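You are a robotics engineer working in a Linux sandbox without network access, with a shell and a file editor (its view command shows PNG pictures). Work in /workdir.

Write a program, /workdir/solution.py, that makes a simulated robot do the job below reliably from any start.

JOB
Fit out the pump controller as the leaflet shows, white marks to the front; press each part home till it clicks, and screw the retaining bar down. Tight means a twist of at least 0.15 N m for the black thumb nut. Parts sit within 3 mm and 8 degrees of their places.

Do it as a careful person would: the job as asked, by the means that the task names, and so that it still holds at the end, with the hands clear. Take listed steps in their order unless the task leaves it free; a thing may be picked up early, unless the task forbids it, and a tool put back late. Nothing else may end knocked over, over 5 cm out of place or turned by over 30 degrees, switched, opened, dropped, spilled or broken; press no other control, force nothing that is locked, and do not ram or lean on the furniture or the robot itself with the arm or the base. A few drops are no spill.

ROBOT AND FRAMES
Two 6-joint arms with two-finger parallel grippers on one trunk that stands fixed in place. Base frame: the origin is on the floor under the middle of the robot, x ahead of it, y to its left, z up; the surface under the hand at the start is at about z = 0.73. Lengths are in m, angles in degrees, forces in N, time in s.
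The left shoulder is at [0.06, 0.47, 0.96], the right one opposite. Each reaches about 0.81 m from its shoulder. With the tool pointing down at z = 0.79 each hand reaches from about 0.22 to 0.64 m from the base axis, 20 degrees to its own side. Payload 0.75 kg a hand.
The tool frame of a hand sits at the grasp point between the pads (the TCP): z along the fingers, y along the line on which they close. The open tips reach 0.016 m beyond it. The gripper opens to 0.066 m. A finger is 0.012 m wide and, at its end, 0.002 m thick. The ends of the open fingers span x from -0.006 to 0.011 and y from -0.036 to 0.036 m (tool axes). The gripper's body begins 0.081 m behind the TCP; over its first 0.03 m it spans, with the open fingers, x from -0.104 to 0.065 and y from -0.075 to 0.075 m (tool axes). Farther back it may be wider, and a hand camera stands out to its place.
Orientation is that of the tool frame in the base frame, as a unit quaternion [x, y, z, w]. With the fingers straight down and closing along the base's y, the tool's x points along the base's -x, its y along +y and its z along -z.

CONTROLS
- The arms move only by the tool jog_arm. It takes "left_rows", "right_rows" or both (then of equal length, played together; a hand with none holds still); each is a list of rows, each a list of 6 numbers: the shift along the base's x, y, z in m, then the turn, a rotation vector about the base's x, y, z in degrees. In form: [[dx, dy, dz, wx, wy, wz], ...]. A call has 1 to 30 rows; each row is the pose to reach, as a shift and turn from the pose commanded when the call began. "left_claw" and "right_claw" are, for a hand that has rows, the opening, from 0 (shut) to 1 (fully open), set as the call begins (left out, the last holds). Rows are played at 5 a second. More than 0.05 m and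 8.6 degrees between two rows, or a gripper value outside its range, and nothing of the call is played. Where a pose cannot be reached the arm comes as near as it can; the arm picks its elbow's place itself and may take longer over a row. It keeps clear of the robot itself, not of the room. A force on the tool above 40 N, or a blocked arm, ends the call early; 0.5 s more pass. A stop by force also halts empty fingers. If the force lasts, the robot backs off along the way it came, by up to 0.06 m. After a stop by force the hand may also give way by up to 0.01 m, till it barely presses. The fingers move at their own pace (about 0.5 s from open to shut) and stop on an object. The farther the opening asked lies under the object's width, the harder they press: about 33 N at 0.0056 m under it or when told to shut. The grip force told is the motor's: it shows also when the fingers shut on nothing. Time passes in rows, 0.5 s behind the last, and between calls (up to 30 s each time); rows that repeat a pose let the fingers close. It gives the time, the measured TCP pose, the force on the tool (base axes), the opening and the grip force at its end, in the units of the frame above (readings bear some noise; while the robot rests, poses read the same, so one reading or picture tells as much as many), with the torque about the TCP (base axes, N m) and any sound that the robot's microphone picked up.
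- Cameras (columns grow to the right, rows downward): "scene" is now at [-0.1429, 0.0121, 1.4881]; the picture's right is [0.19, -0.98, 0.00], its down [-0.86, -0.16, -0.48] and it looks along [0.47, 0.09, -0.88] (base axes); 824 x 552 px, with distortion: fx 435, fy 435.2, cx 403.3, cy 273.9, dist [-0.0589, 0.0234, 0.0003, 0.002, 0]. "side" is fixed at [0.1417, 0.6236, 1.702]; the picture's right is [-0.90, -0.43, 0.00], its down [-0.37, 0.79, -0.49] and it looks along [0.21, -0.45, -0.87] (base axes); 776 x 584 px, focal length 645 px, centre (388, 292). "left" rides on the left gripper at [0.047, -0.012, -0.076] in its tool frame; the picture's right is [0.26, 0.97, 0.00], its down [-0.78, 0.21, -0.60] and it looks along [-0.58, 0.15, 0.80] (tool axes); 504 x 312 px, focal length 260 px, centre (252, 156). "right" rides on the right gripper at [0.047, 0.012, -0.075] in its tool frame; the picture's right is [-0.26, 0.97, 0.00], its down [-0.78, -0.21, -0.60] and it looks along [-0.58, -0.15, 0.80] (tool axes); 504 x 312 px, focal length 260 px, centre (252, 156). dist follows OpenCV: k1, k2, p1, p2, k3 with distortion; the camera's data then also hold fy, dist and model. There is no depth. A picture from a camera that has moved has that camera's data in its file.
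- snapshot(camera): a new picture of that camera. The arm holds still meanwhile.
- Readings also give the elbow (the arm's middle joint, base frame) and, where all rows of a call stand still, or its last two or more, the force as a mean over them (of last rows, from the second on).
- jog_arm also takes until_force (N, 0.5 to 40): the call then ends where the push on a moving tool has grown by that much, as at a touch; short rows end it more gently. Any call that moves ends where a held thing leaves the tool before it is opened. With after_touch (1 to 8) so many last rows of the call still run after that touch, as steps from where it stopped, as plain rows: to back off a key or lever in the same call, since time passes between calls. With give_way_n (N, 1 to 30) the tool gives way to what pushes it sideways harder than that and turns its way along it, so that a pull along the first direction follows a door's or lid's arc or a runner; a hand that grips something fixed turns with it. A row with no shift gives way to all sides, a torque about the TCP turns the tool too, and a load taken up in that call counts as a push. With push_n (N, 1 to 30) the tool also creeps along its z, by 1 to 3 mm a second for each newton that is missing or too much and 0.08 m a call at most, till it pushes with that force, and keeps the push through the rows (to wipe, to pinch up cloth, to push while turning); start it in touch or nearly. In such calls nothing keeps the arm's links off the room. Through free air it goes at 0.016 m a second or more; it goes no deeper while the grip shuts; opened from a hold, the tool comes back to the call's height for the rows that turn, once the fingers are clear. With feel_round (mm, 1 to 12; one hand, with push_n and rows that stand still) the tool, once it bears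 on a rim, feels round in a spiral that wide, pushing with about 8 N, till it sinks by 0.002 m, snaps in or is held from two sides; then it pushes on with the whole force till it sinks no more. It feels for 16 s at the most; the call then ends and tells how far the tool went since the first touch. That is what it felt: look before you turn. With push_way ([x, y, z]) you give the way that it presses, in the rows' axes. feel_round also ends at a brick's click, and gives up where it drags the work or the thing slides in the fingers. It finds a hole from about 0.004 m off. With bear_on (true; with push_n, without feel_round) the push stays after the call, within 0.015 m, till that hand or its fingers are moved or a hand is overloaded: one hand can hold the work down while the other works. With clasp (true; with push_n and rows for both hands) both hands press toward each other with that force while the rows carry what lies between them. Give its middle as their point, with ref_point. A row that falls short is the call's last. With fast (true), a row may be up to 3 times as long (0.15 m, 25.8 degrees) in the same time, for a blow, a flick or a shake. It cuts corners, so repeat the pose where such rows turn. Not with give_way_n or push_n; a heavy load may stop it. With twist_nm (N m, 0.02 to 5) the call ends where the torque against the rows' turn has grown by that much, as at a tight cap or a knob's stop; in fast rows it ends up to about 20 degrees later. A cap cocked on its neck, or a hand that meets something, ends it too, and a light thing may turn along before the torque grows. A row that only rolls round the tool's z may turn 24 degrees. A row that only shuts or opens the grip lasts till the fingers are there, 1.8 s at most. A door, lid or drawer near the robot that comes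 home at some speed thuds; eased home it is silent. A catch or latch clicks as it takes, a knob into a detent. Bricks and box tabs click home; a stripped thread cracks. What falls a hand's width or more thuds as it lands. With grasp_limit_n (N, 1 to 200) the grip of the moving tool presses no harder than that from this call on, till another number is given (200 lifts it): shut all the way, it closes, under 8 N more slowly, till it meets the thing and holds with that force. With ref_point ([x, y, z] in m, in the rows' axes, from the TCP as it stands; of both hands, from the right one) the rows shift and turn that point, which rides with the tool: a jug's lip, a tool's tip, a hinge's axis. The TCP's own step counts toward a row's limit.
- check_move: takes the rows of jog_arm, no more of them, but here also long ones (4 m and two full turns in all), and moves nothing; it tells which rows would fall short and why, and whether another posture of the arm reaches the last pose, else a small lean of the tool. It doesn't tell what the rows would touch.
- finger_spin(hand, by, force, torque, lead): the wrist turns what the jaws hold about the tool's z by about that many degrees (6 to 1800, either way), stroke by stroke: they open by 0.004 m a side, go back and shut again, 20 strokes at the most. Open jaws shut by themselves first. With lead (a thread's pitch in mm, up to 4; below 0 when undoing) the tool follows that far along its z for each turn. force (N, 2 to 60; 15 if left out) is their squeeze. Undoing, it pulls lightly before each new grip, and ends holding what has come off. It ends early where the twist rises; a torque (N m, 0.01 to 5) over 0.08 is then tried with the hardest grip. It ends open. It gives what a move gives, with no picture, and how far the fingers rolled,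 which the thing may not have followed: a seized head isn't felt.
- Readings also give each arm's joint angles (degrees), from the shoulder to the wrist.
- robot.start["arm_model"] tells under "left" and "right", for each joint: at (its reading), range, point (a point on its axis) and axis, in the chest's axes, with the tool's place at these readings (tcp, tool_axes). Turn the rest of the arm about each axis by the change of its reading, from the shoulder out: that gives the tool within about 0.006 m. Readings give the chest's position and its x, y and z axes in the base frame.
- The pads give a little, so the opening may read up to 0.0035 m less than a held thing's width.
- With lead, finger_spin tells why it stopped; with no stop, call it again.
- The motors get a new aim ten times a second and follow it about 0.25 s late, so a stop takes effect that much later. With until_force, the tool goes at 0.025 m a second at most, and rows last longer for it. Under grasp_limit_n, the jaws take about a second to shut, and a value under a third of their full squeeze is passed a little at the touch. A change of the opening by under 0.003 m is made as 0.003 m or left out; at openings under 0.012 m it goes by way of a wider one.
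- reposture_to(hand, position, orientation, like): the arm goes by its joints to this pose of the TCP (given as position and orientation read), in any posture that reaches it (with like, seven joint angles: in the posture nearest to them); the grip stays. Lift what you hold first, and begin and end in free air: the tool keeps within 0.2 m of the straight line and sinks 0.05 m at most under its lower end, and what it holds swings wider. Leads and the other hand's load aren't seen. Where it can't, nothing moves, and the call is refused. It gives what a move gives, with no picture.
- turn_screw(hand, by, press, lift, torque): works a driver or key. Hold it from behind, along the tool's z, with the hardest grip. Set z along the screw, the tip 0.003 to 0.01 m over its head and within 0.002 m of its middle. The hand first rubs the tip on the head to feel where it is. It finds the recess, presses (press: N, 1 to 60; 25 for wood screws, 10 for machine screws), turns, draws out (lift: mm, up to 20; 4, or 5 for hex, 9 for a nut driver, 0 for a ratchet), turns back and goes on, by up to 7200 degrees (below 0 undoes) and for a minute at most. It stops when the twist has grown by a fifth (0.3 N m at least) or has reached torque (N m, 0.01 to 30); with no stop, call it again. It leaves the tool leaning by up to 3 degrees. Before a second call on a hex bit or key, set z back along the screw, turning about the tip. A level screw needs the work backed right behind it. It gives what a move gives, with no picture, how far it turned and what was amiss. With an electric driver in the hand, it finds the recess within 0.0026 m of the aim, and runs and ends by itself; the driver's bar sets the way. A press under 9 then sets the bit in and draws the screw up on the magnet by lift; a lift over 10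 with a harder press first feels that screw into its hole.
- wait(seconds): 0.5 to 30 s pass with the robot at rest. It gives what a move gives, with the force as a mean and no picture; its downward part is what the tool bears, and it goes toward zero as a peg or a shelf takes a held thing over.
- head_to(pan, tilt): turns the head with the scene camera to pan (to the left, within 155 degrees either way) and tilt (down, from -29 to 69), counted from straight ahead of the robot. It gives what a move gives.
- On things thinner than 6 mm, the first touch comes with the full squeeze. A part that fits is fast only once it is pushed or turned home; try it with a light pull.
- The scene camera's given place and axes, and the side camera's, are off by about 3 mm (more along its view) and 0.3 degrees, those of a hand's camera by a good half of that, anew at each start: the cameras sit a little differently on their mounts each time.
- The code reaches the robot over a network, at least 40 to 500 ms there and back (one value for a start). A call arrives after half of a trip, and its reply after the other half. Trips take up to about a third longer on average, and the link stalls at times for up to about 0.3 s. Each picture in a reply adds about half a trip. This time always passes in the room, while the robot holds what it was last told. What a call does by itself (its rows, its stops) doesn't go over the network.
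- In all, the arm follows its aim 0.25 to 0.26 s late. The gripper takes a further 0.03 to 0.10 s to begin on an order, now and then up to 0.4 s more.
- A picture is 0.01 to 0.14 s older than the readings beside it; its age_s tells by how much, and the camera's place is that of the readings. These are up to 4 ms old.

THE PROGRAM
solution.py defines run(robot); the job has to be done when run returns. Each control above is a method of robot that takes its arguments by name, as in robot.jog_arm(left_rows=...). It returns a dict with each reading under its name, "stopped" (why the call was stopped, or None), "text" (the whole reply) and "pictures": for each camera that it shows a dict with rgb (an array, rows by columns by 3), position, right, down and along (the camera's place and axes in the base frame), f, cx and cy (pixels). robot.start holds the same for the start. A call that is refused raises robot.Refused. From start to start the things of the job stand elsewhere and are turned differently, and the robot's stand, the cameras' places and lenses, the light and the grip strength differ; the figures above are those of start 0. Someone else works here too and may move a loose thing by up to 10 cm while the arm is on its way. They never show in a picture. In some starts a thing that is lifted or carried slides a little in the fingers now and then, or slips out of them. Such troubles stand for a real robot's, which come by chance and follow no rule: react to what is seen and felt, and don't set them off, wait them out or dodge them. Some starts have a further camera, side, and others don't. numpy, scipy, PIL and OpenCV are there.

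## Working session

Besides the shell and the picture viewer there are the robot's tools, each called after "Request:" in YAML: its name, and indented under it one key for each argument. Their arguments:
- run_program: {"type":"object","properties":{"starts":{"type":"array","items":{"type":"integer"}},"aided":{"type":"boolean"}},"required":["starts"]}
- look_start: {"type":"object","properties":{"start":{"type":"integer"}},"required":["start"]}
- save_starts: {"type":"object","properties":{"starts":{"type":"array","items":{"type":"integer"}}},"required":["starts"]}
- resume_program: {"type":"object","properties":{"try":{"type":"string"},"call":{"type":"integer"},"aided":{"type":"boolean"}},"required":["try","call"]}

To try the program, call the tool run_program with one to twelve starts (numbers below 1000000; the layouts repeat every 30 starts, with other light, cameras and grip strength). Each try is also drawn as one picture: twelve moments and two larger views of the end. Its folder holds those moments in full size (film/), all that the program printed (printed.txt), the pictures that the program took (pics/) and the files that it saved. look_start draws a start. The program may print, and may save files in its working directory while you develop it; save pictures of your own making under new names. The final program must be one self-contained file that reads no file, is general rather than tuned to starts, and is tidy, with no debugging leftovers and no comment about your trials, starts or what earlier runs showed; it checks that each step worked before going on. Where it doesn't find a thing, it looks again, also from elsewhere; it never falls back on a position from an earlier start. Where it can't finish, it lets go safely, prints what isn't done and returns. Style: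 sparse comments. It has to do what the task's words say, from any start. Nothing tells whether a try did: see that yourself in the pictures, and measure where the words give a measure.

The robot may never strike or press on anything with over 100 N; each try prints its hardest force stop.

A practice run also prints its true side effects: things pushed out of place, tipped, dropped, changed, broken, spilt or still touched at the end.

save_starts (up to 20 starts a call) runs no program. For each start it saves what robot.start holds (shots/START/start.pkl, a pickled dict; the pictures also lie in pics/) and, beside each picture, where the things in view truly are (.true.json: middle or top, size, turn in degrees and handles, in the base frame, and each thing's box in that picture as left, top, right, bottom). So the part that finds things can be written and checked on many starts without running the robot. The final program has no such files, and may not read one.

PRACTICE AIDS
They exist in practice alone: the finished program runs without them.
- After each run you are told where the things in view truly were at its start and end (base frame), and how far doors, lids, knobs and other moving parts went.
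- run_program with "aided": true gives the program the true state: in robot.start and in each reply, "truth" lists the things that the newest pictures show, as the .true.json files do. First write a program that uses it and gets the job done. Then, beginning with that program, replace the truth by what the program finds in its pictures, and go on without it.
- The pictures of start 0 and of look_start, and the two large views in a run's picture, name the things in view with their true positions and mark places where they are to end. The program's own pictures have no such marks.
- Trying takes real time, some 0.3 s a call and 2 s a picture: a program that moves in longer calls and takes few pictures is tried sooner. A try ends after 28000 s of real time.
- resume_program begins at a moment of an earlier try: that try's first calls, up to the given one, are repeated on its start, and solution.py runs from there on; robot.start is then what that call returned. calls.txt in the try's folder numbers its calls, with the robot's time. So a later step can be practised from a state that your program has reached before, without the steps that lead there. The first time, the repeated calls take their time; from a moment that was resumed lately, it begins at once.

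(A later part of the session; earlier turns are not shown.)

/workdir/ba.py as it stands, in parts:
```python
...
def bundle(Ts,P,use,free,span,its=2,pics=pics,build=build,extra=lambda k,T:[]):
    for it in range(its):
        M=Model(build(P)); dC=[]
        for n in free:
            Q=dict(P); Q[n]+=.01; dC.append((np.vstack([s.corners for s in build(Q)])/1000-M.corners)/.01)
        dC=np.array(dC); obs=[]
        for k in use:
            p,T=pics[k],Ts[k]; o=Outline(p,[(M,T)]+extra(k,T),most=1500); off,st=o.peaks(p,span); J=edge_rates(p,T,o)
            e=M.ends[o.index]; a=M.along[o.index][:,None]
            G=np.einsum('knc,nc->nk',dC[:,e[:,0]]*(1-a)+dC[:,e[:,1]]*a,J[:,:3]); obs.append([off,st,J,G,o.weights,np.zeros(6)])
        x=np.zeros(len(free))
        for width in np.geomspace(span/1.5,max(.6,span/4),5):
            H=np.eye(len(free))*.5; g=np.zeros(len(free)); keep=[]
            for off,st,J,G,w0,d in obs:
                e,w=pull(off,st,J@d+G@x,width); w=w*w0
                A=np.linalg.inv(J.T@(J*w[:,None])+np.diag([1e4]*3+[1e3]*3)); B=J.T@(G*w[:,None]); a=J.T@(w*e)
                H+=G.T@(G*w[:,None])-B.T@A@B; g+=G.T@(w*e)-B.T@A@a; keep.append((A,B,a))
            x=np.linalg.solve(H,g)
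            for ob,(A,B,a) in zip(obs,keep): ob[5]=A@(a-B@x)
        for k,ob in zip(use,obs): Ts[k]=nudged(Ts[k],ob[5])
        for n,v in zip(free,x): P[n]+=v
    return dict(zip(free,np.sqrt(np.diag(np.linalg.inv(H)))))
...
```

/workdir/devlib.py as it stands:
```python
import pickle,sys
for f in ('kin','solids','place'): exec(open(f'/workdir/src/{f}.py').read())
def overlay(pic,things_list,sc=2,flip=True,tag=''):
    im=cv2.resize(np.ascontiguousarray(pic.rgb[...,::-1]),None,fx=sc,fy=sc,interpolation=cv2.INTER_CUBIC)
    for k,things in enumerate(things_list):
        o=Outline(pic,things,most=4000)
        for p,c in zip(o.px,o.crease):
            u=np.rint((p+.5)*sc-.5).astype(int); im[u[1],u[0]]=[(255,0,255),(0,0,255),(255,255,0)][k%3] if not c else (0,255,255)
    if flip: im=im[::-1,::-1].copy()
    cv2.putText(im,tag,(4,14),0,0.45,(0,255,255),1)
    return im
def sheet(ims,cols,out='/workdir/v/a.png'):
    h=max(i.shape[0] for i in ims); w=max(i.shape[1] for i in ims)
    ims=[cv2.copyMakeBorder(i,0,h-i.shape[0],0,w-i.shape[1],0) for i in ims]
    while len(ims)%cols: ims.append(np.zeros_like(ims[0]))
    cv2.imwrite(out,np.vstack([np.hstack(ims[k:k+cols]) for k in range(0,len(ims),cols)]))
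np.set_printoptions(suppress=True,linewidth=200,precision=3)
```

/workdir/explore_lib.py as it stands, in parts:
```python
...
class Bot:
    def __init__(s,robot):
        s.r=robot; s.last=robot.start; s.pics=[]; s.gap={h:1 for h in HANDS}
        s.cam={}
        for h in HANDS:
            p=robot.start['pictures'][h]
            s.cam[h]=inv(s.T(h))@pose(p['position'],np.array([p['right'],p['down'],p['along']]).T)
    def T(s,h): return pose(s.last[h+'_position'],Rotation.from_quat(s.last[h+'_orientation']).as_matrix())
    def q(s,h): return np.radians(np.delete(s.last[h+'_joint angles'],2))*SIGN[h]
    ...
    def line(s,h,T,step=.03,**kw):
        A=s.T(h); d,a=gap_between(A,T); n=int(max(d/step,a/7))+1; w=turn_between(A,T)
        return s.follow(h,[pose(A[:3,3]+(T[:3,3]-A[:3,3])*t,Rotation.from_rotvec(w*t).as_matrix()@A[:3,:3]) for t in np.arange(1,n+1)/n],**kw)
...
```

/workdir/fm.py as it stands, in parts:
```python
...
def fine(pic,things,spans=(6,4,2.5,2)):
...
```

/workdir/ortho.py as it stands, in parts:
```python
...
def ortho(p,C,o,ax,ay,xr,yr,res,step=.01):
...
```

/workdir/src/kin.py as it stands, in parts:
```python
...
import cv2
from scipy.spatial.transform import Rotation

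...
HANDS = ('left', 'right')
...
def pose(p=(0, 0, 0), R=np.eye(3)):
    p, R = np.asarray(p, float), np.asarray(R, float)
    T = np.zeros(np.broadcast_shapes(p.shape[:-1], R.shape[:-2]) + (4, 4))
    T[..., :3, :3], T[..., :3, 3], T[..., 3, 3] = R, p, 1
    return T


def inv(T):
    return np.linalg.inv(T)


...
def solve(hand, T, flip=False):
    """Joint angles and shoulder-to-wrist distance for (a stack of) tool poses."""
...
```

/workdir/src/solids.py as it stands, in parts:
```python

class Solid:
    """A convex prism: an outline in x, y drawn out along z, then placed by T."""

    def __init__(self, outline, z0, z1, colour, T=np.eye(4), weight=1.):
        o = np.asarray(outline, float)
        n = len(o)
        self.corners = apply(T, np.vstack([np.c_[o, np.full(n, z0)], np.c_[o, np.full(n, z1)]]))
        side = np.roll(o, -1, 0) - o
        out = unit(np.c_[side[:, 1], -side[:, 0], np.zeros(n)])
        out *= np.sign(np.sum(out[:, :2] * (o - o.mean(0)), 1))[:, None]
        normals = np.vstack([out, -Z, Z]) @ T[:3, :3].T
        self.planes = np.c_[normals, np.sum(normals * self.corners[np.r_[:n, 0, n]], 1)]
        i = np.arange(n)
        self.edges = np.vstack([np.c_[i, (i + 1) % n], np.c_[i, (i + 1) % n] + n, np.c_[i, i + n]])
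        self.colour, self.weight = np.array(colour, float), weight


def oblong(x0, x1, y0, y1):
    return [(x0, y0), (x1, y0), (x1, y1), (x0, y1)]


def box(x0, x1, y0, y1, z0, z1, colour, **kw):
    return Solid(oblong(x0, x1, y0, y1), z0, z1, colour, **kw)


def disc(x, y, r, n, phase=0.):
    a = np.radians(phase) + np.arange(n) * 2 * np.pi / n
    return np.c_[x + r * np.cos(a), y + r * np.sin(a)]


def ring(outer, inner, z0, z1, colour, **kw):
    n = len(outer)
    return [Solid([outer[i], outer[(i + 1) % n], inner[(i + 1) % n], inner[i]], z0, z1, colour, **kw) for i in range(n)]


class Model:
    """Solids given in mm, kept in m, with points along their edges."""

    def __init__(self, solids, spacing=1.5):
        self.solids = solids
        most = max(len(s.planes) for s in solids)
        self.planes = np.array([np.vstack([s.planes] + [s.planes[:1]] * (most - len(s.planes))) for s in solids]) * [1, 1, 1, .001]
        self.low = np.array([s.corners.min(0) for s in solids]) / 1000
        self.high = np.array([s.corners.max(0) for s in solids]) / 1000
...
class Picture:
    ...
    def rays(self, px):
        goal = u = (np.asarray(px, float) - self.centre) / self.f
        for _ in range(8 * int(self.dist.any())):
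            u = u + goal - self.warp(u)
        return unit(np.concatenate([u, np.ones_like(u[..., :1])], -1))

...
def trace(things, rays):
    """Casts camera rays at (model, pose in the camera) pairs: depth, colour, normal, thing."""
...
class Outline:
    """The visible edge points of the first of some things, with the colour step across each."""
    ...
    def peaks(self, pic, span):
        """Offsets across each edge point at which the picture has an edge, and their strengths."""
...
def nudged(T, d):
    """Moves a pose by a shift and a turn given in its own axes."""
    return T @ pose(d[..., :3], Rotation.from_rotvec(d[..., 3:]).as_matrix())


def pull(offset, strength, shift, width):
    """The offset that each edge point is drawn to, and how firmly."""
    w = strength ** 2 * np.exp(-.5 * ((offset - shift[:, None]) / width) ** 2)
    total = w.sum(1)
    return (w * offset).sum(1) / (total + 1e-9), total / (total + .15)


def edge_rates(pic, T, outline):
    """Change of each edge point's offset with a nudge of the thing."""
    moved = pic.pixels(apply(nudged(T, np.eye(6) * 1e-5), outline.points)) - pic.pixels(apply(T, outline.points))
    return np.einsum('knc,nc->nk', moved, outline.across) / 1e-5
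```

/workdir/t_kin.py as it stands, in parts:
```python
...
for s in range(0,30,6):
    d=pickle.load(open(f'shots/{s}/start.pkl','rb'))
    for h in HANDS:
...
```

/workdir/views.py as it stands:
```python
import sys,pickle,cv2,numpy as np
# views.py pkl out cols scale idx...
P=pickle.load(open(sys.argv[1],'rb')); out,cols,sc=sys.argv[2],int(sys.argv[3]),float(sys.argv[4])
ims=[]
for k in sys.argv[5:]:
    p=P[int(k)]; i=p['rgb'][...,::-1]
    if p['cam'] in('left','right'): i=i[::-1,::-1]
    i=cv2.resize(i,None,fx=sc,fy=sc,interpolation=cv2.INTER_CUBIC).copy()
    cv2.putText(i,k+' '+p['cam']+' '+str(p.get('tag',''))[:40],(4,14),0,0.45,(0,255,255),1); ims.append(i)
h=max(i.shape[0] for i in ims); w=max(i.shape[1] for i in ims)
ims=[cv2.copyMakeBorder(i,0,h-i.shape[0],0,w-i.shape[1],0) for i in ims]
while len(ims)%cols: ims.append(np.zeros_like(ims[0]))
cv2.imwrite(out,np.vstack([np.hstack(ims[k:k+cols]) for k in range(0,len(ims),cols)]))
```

```bash
cd /workdir; head -36 runs/005_start0/printed.txt; python3 views.py runs/005_start0/pics.pkl v/a.png 3 1.2 0 2 4 5 7 9 10 11 12
```

```text
start cmd [0. 0. 0.] got [-2.6  0.2 -3. ] [-0.11  0.69 -0.11] [8.0, 5.8, -1.3] 4.0
wait cmd [0. 0. 0.] got [-3.1  0.1 -3.2] [0.   0.69 0.  ] [7.0, 6.6, -1.9] 5.7
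wait cmd [0. 0. 0.] got [-3.2  0.  -3.1] [0.   0.69 0.  ] [6.4, 5.7, -0.6] 7.4
wait cmd [0. 0. 0.] got [-3.3 -0.1 -2.9] [0.   0.69 0.  ] [6.5, 5.1, -2.0] 9.1
step cmd [1. 0. 0.] got [-3.3  0.  -2.8] [0.   0.69 0.11] [2.4, 2.1, -2.2] 10.0
step cmd [2. 0. 0.] got [-2.7 -0.8 -2.6] [0.   0.57 0.23] [0.6, 2.0, -2.4] 10.9
step cmd [3. 0. 0.] got [-1.8 -1.6 -2.4] [0.11 0.57 0.11] [-2.5, -0.7, -3.3] 11.8
step cmd [4. 0. 0.] got [-0.1 -1.2 -0.4] [0.23 0.46 0.23] [-3.4, -1.0, -0.7] 12.7
step cmd [6. 0. 0.] got [ 2.8 -0.1  2.8] [0.46 0.   0.11] [-5.9, -3.3, -0.7] 13.6
step cmd [5. 0. 0.] got [ 2.9 -0.1  2.9] [0.46 0.   0.11] [-2.9, -0.8, 0.5] 14.5
step cmd [4. 0. 0.] got [ 2.9 -0.1  2.9] [0.46 0.   0.11] [-1.3, -1.0, -0.5] 15.4
step cmd [3. 0. 0.] got [ 2.9 -0.1  2.9] [0.46 0.   0.11] [2.9, 0.9, 0.3] 16.3
step cmd [2. 0. 0.] got [ 2.8 -0.2  2.8] [0.46 0.   0.11] [0.5, -0.4, -0.6] 17.2
step cmd [0. 0. 0.] got [ 1.9 -0.6  1.9] [0.34 0.23 0.11] [5.9, 3.4, -0.4] 18.1
step cmd [-2.  0.  0.] got [-1.3 -1.7 -1.2] [0.11 0.57 0.23] [7.4, 5.9, -1.4] 19.0
step cmd [-4.  0.  0.] got [-3.7 -1.1 -2.5] [0.   0.8  0.23] [8.2, 5.9, -1.5] 19.9
step cmd [-6.  0.  0.] got [-5.6 -1.4 -2.3] [0.   0.69 0.23] [8.4, 5.6, -1.4] 20.8
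step cmd [-3.  0.  0.] got [-5.6 -1.4 -2.2] [0.   0.69 0.23] [1.1, 1.4, -2.8] 21.7
step cmd [0. 0. 0.] got [-3.9 -1.  -0.4] [0.23 0.46 0.11] [-3.1, -2.7, -2.7] 22.6
step cmd [0. 1. 0.] got [-3.7 -0.9 -0.2] [0.23 0.46 0.11] [-1.8, -2.0, -2.7] 23.5
step cmd [0. 2. 0.] got [-2.2  0.4  1.5] [0.34 0.23 0.11] [-5.0, -2.8, -2.6] 24.4
step cmd [0. 3. 0.] got [-0.7  1.5  3.5] [0.57 0.   0.11] [-5.1, -5.7, -0.6] 25.3
step cmd [0. 4. 0.] got [-0.8  1.4  3.5] [0.46 0.   0.11] [-5.0, -3.0, -0.2] 26.2
step cmd [0. 6. 0.] got [-1.8  2.7  3.7] [0.46 0.   0.23] [-6.4, -4.4, -1.4] 27.1
step cmd [0. 5. 0.] got [-1.5  3.   4. ] [0.57 0.   0.23] [-5.2, -4.6, -1.6] 28.0
step cmd [0. 4. 0.] got [-1.4  3.1  4.1] [0.57 0.   0.23] [-3.6, -2.0, -0.5] 28.9
step cmd [0. 3. 0.] got [-0.7  2.5  4.1] [0.57 0.   0.11] [0.7, 0.1, 0.4] 29.8
step cmd [0. 2. 0.] got [-0.7  2.4  4. ] [0.57 0.   0.11] [2.3, 2.5, 1.1] 30.7
step cmd [0. 0. 0.] got [-2.1  1.1  2.1] [0.46 0.23 0.11] [4.1, 4.4, 0.9] 31.6
step cmd [ 0. -2.  0.] got [-1.4 -1.7  1.1] [0.34 0.34 0.11] [5.0, 3.5, -0.2] 32.5
step cmd [ 0. -4.  0.] got [-1.7 -3.3 -0.5] [0.23 0.46 0.11] [6.3, 4.0, -0.3] 33.4
step cmd [ 0. -6.  0.] got [-2.7 -6.1 -2.7] [0.   0.8  0.11] [7.4, 6.0, -1.1] 34.3
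step cmd [ 0. -3.  0.] got [-2.7 -6.2 -2.6] [0.   0.69 0.11] [4.3, 3.2, -1.4] 35.2
step cmd [0. 0. 0.] got [-2.6 -3.5 -1. ] [0.23 0.46 0.23] [-3.1, -3.2, -2.9] 36.1
step cmd [0. 0. 1.] got [-2.5 -3.4 -0.5] [0.23 0.57 0.23] [-2.7, -0.9, -3.5] 37.0
step cmd [0. 0. 2.] got [-2.8 -3.8 -0.3] [0.11 0.69 0.23] [-1.4, -1.1, -3.0] 37.9
```

View /workdir/v/a.png

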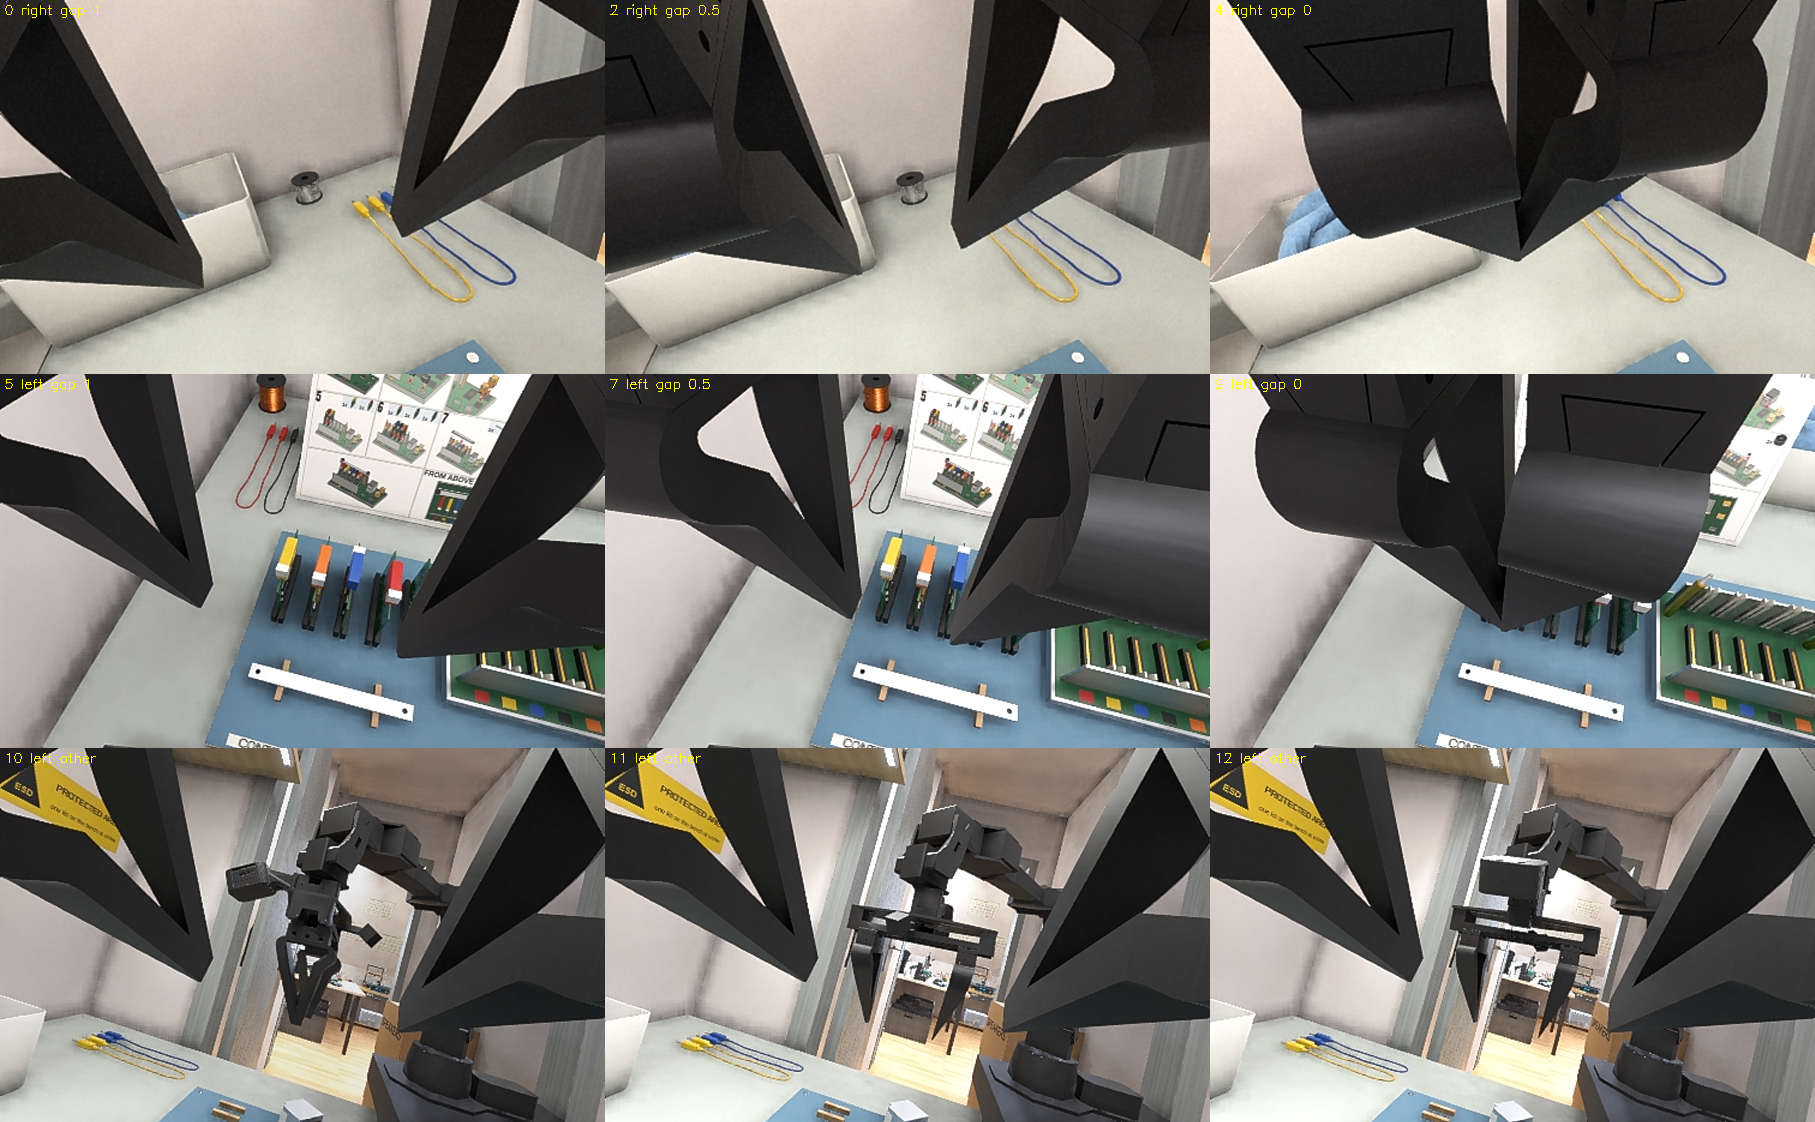

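```bash
cd /workdir; cat > t.py <<'E'
from devlib import *
from ortho import ortho
D=pickle.load(open('runs/005_start0/pics.pkl','rb'))
ims=[]
for k in (0,2,5,7):
    i=D[k]['rgb'][...,::-1].astype('f4'); i=np.clip(255*(i/110)**.8,0,255).astype('u1')
    i=cv2.resize(i,None,fx=1.8,fy=1.8,interpolation=cv2.INTER_CUBIC)
    for x in range(0,504,50): cv2.line(i,(int(x*1.8),0),(int(x*1.8),600),(255,0,255),1); cv2.putText(i,str(x),(int(x*1.8)+2,12),0,.4,(0,0,255))
    for y in range(0,312,50): cv2.line(i,(0,int(y*1.8)),(1000,int(y*1.8)),(255,0,255),1); cv2.putText(i,str(y),(2,int(y*1.8)+12),0,.4,(0,0,255))
    ims.append(i)
sheet(ims,2)
def T(d,h): return pose(d['read'][h+'_position'],Rotation.from_quat(d['read'][h+'_orientation']).as_matrix())
ims=[]
for k,ax,o in ((10,X,(0,.04,0)),(11,Y,(0,0,0)),(12,Y,(0,0,0))):
    d=D[k]; C=inv(T(d,'right'))@Picture(d).told
    d=dict(d); d['rgb']=np.clip(255*(d['rgb']/140)**.8,0,255).astype('u1')
    ims.append(ortho(d,C,o,ax,Z,(-.12,.12),(-.25,.04),.0004,.02))
sheet(ims,3,'v/b.png')
E
python3 t.py
```

```text
(no output)
```

View /workdir/v/a.png

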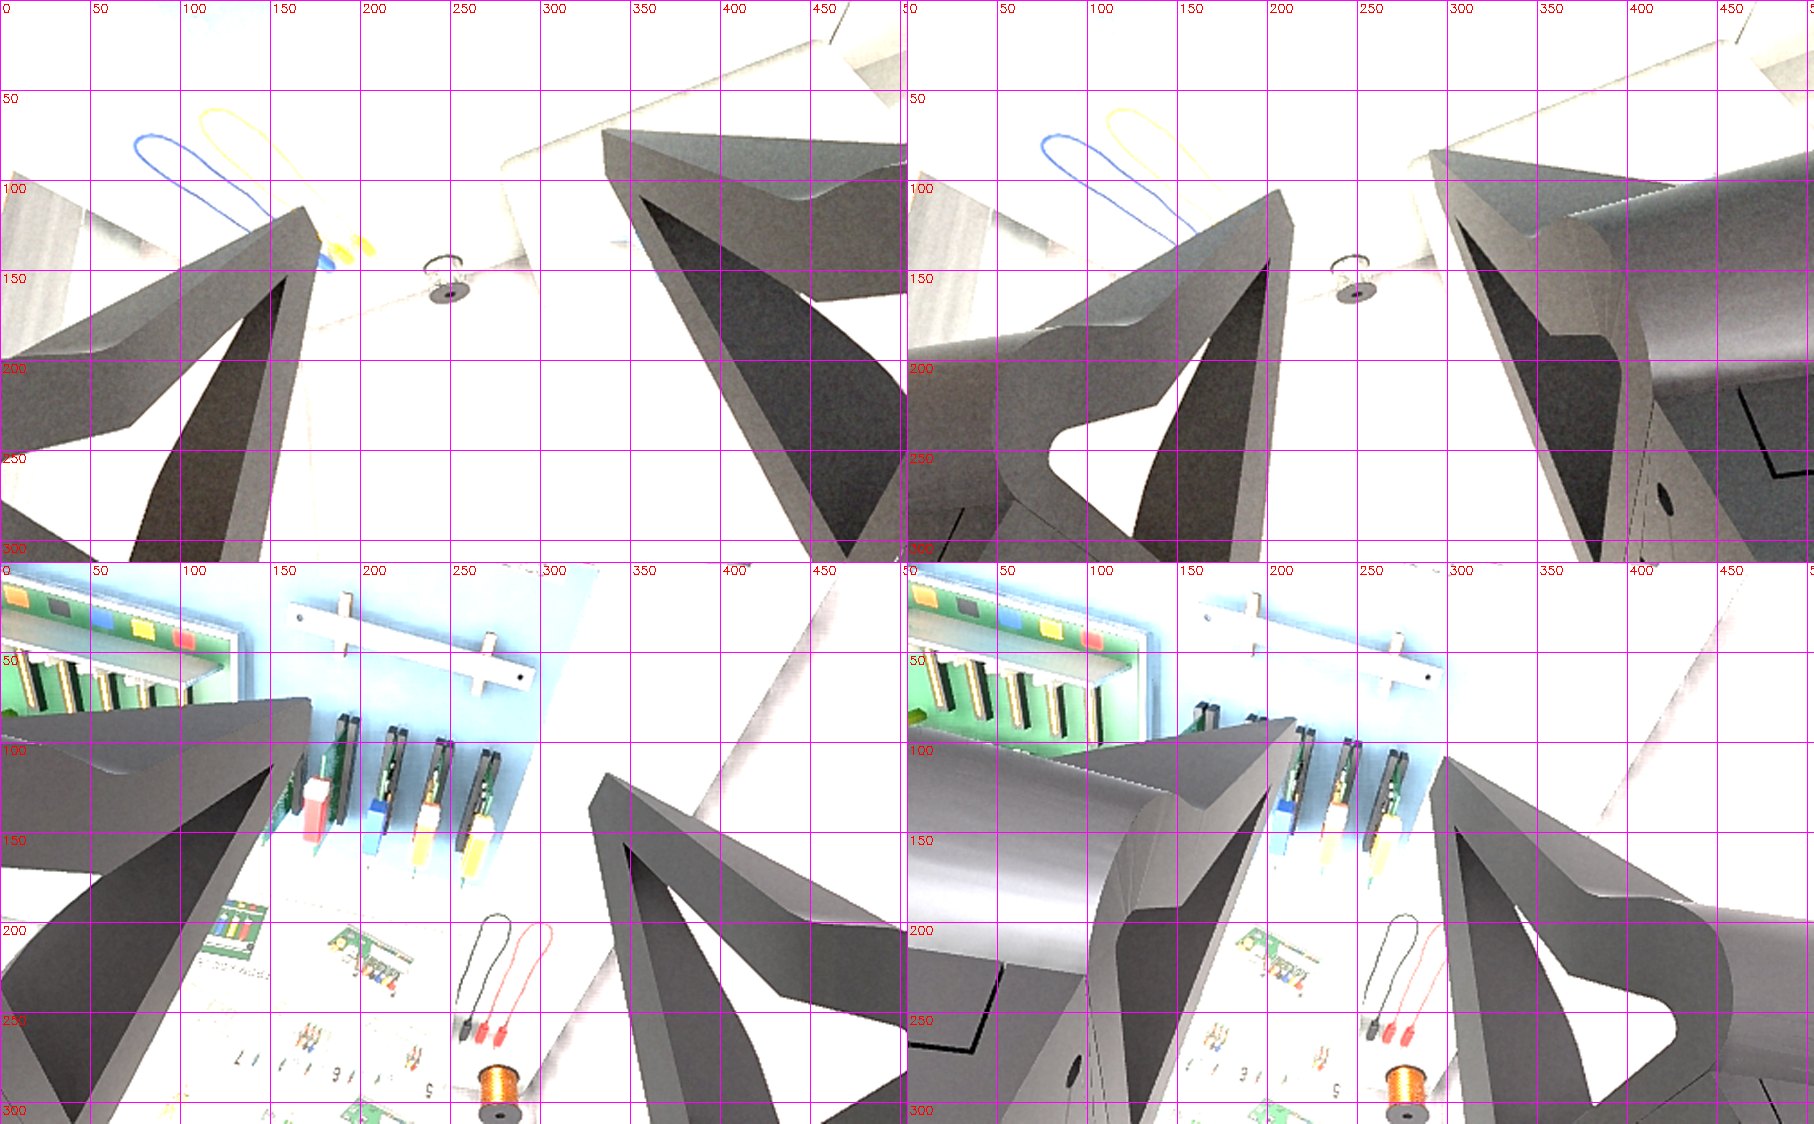

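View /workdir/v/b.png

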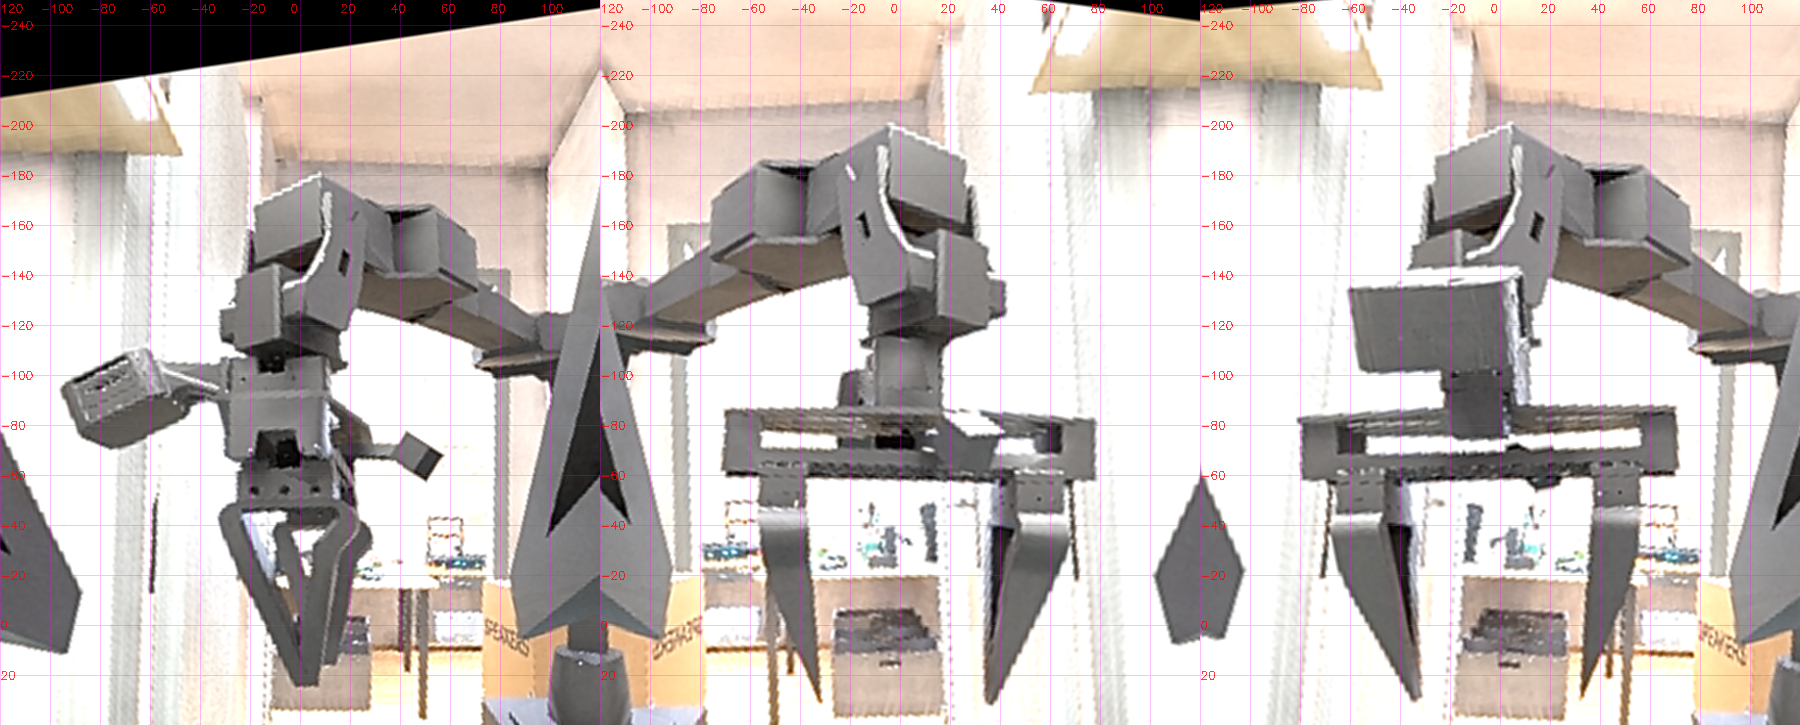

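```bash
cd /workdir; cat > t.py <<'E'
from devlib import *
D=pickle.load(open('runs/005_start0/pics.pkl','rb'))
def T(d,h): return pose(d['read'][h+'_position'],Rotation.from_quat(d['read'][h+'_orientation']).as_matrix())
def back(k,pts,y):
    d=D[k]; p=Picture(d); K=inv(T(d,d['cam']))@p.told
    r=p.rays(np.array(pts)/1.8-.3)@K[:3,:3].T; t=(y-K[1,3])/r[:,1]
    print(k,y,((K[:3,3]+r*t[:,None])*1000)[:,[0,2]].round(1).tolist())
back(0,[(303,206),(322,241),(257,562),(120,347),(8,358)],-.033)
back(0,[(603,129),(606,175),(811,562),(805,201),(880,172)],.033)
o=np.array([907,0])
back(2,np.array([(1279,189),(1294,224),(1260,562),(1140,321),(1060,325),(1010,360),(995,440),(1012,497),(1085,562)])-o,-.0165)
o=np.array([0,562])
back(5,np.array([(609,773),(588,807),(653,1124),(800,918)])-o,.033)
back(5,np.array([(309,699),(311,741),(107,1124),(120,774)])-o,-.033)
o=np.array([907,562])
back(7,np.array([(1446,757),(1430,790),(1458,1124),(1590,893),(1665,897),(1715,935),(1732,1010),(1714,1068),(1650,1124)])-o,.0165)
E
python3 t.py
```

```text
0 -0.033 [[8.1, 18.9], [-1.9, 19.6], [-15.0, -46.3], [21.1, -38.4], [28.5, -47.0]]
0 0.033 [[9.8, 15.9], [-0.4, 16.2], [-7.6, -56.2], [25.9, -45.3], [30.8, -50.9]]
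2 -0.0165 [[8.1, 18.8], [-1.5, 19.6], [-11.4, -49.5], [23.4, -41.3], [29.8, -48.8], [31.2, -53.8], [28.6, -58.3], [25.4, -60.2], [17.1, -60.8]]
5 0.033 [[9.1, 14.9], [-0.9, 16.3], [-13.6, -46.8], [21.9, -40.5]]
5 -0.033 [[5.5, 22.8], [-7.3, 28.8], [-11.4, -54.8], [23.6, -43.1]]
7 0.0165 [[9.2, 13.8], [-0.0, 15.4], [-11.8, -49.2], [23.8, -43.2], [29.6, -49.7], [30.9, -54.6], [28.7, -58.8], [25.4, -60.7], [18.5, -61.2]]
```

```bash
cd /workdir; python3 - <<'E'
s=open('src/solids.py').read()
a=s.index('class Solid:'); b=s.index('class Model:')
s=s[:a]+'''class Solid:
    """The convex hull of some corners (mm); weight tells how much its edges count in a fit."""

    def __init__(self, corners, colour, weight=1.):
        self.corners, self.colour, self.weight = np.asarray(corners, float), np.array(colour, float), weight
        hull = ConvexHull(self.corners)
        faces = hull.equations * [1, 1, 1, -1]
        kind = (faces[:, :3] @ faces[:, :3].T > .9999).argmax(1)
        self.planes = faces[np.unique(kind)]
        self.edges = [np.delete(s, k) for i, s in enumerate(hull.simplices) for k, j in enumerate(hull.neighbors[i])
                      if j > i and kind[i] != kind[j]]


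def prism(outline, z0, z1, colour, weight=1.):
    return Solid([(x, y, z) for z in (z0, z1) for x, y in outline], colour, weight)


def oblong(x0, x1, y0, y1):
    return [(x0, y0), (x1, y0), (x1, y1), (x0, y1)]


def box(x0, x1, y0, y1, z0, z1, colour, weight=1.):
    return prism(oblong(x0, x1, y0, y1), z0, z1, colour, weight)


def disc(x, y, r, n):
    a = np.arange(n) * 2 * np.pi / n
    return np.c_[x + r * np.cos(a), y + r * np.sin(a)]


def ring(outer, inner, z0, z1, colour, weight=1.):
    return [prism([outer[i - 1], outer[i], inner[i], inner[i - 1]], z0, z1, colour, weight) for i in range(len(outer))]


'''+s[b:]
open('src/solids.py','w').write(s)
s=open('src/kin.py').read().replace('from scipy.spatial.transform','from scipy.spatial import ConvexHull\nfrom scipy.spatial.transform'); open('src/kin.py','w').write(s)
s=open('src/place.py').read().replace('Solid(','prism('); open('src/place.py','w').write(s)
s=open('fm.py').read().replace('Solid(','prism('); open('fm.py','w').write(s)
E
cat > fg.py <<'E'
from ba import *
D2=pickle.load(open('runs/005_start0/pics.pkl','rb'))[:10]
def Tr(r,h): return pose(r[h+'_position'],Rotation.from_quat(r[h+'_orientation']).as_matrix())
pics=[];Ts=[];H=[]
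for s in range(30):
    d=pickle.load(open(f'shots/{s}/start.pkl','rb'))
    for h in HANDS:
        p=Picture(d['pictures'][h]); pics.append(p); Ts.append(inv(p.told)@Tr(d,h)); H.append(h)
T0=list(Ts)
for h in HANDS:
    K=np.array([inv(T) for T,g in zip(T0,H) if g==h]); print(h,K.mean(0)[:3].round(4).tolist(),K.std(0)[:3,3])
DARK=(40,40,42)
def fingers(p,gap=65.9):
    g=type('g',(),p); S=[]
    for s in (-1,1):
        def V(*v): return [(x,s*(gap/2+y),z) for x,y,z in v]
        S.append(Solid(V((g.xa,0,g.zt),(g.xb,0,g.zt),(g.xk,0,-42),(g.xc,0,-55),(g.xa,g.t0,g.zt),(g.xb,g.t0,g.zt),(g.xk,g.t1,-42),(g.xc,g.t1,-55)),DARK))
    return S
P=dict(xa=9,xb=-1,zt=16.5,xk=23,xc=-11.5,t0=1.5,t1=17)
for k,p in enumerate(pics): Ts[k]=fine(p,[(Model(fingers(P)),Ts[k])],(10,6,4))[0] if 0 else Ts[k]
import fm
def fit(k,M,spans):
    p=pics[k];T=Ts[k]
    for span in spans:
        o=Outline(p,[(M,T)]); keep=~o.crease
        o.step[:]=np.where(np.isfinite(trace([(M,T)],p.rays(o.px+o.across))[0]),-80,80)[:,None]
        off,st=o.peaks(p,span); J=edge_rates(p,T,o); 
        d0=np.r_[(inv(T0[k])@T)[:3,3],Rotation.from_matrix((inv(T0[k])@T)[:3,:3]).as_rotvec()]; d=np.zeros(6)
        L=np.diag([1/.0015**2]*3+[1/.003**2]*3)*25
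        for width in np.geomspace(span/1.5,max(.7,span/4),5):
            e,w=pull(off,st,J@d,width); w=w*keep
            d=np.linalg.solve(J.T@(J*w[:,None])+L,J.T@(w*e)-L@d0)
        T=nudged(T,d)
    Ts[k]=T; return o,J,e-J@d,w,d0+d
for rnd in range(6):
    M=Model(fingers(P)); free=list(P); dC=[]
    for n in free:
        Q=dict(P); Q[n]+=.01; dC.append((np.vstack([s.corners for s in fingers(Q)])/1000-M.corners)/.01)
    dC=np.array(dC); Hh=np.eye(len(free)); g=np.zeros(len(free)); ds=[]; L=np.diag([1/.0015**2]*3+[1/.003**2]*3)*25; ww=[]
    for k in range(60):
        o,J,r,w,d=fit(k,M,(12,6,3) if rnd<3 else (4,2)); ds.append(d); ww.append(w.sum()/(~o.crease).sum())
        e=M.ends[o.index]; a=M.along[o.index][:,None]
        G=np.einsum('knc,nc->nk',dC[:,e[:,0]]*(1-a)+dC[:,e[:,1]]*a,J[:,:3])
        A=np.linalg.inv(J.T@(J*w[:,None])+L); B=J.T@(G*w[:,None]); a=J.T@(w*r)-L@d
        Hh+=G.T@(G*w[:,None])-B.T@A@B; g+=G.T@(w*r)-B.T@A@a
    for n,v in zip(free,np.linalg.solve(Hh,g)): P[n]+=v
    print({k:round(float(v),2) for k,v in P.items()},np.mean(ds,0)*1000,np.std(ds,0)*1000,np.mean(ww))
print(ds[0]*1000,ds[1]*1000,ds[18]*1000,ds[19]*1000)
sheet([overlay(pics[k],[[(M,Ts[k])]],1.6,tag=str(k)) for k in (0,1,18,19)],2)
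E
python3 fg.py
```

```text
left [[0.2563, -0.7754, -0.577, 0.0471], [0.9666, 0.2056, 0.1531, -0.0124], [-0.0001, -0.597, 0.8022, -0.0759]] [0. 0. 0.]
right [[-0.2562, -0.7757, -0.5768, 0.0472], [0.9666, -0.2055, -0.153, 0.0126], [0.0002, -0.5967, 0.8024, -0.0755]] [0.    0.001 0.   ]
{'xa': 8.14, 'xb': -2.12, 'zt': 16.57, 'xk': 22.48, 'xc': -11.56, 't0': 1.2, 't1': 17.18} [-0.654 -0.007  0.107  0.038 -0.43  -0.059] [1.327 1.353 0.734 0.739 0.139 0.516] 0.5061580583535473
{'xa': 8.21, 'xb': -2.67, 'zt': 16.86, 'xk': 22.43, 'xc': -10.76, 't0': 0.47, 't1': 17.53} [ 0.009 -0.007  0.163  0.078 -0.247 -0.09 ] [1.319 1.374 0.718 0.973 0.144 0.706] 0.5389039346101409
{'xa': 8.15, 'xb': -2.99, 'zt': 17.09, 'xk': 22.25, 'xc': -10.11, 't0': 0.39, 't1': 18.25} [ 0.044 -0.006  0.045  0.112 -0.175 -0.106] [1.292 1.339 0.666 0.994 0.163 0.848] 0.5623219989609322
{'xa': 8.08, 'xb': -3.04, 'zt': 17.18, 'xk': 22.09, 'xc': -9.79, 't0': 0.54, 't1': 18.88} [ 0.045  0.007  0.039  0.121 -0.071 -0.097] [1.268 1.297 0.567 0.755 0.172 0.848] 0.5659939945730252
{'xa': 8.09, 'xb': -2.98, 'zt': 17.18, 'xk': 21.87, 'xc': -9.61, 't0': 0.54, 't1': 19.68} [ 0.045  0.01   0.023  0.122 -0.022 -0.103] [1.268 1.264 0.568 0.667 0.179 0.844] 0.5708606051593522
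{'xa': 8.12, 'xb': -2.89, 'zt': 17.19, 'xk': 21.65, 'xc': -9.48, 't0': 0.49, 't1': 20.54} [ 0.048  0.01   0.003  0.126 -0.01  -0.106] [1.28  1.235 0.562 0.618 0.181 0.831] 0.5758006472114849
[-0.684  0.946  0.728 -0.532 -0.11   0.642] [ 0.995  0.233  1.525  0.508  0.082 -1.133] [ 1.565 -1.877  0.194 -0.291 -0.004  0.531] [ 1.033  1.426 -0.054  0.108 -0.155 -0.079]
```

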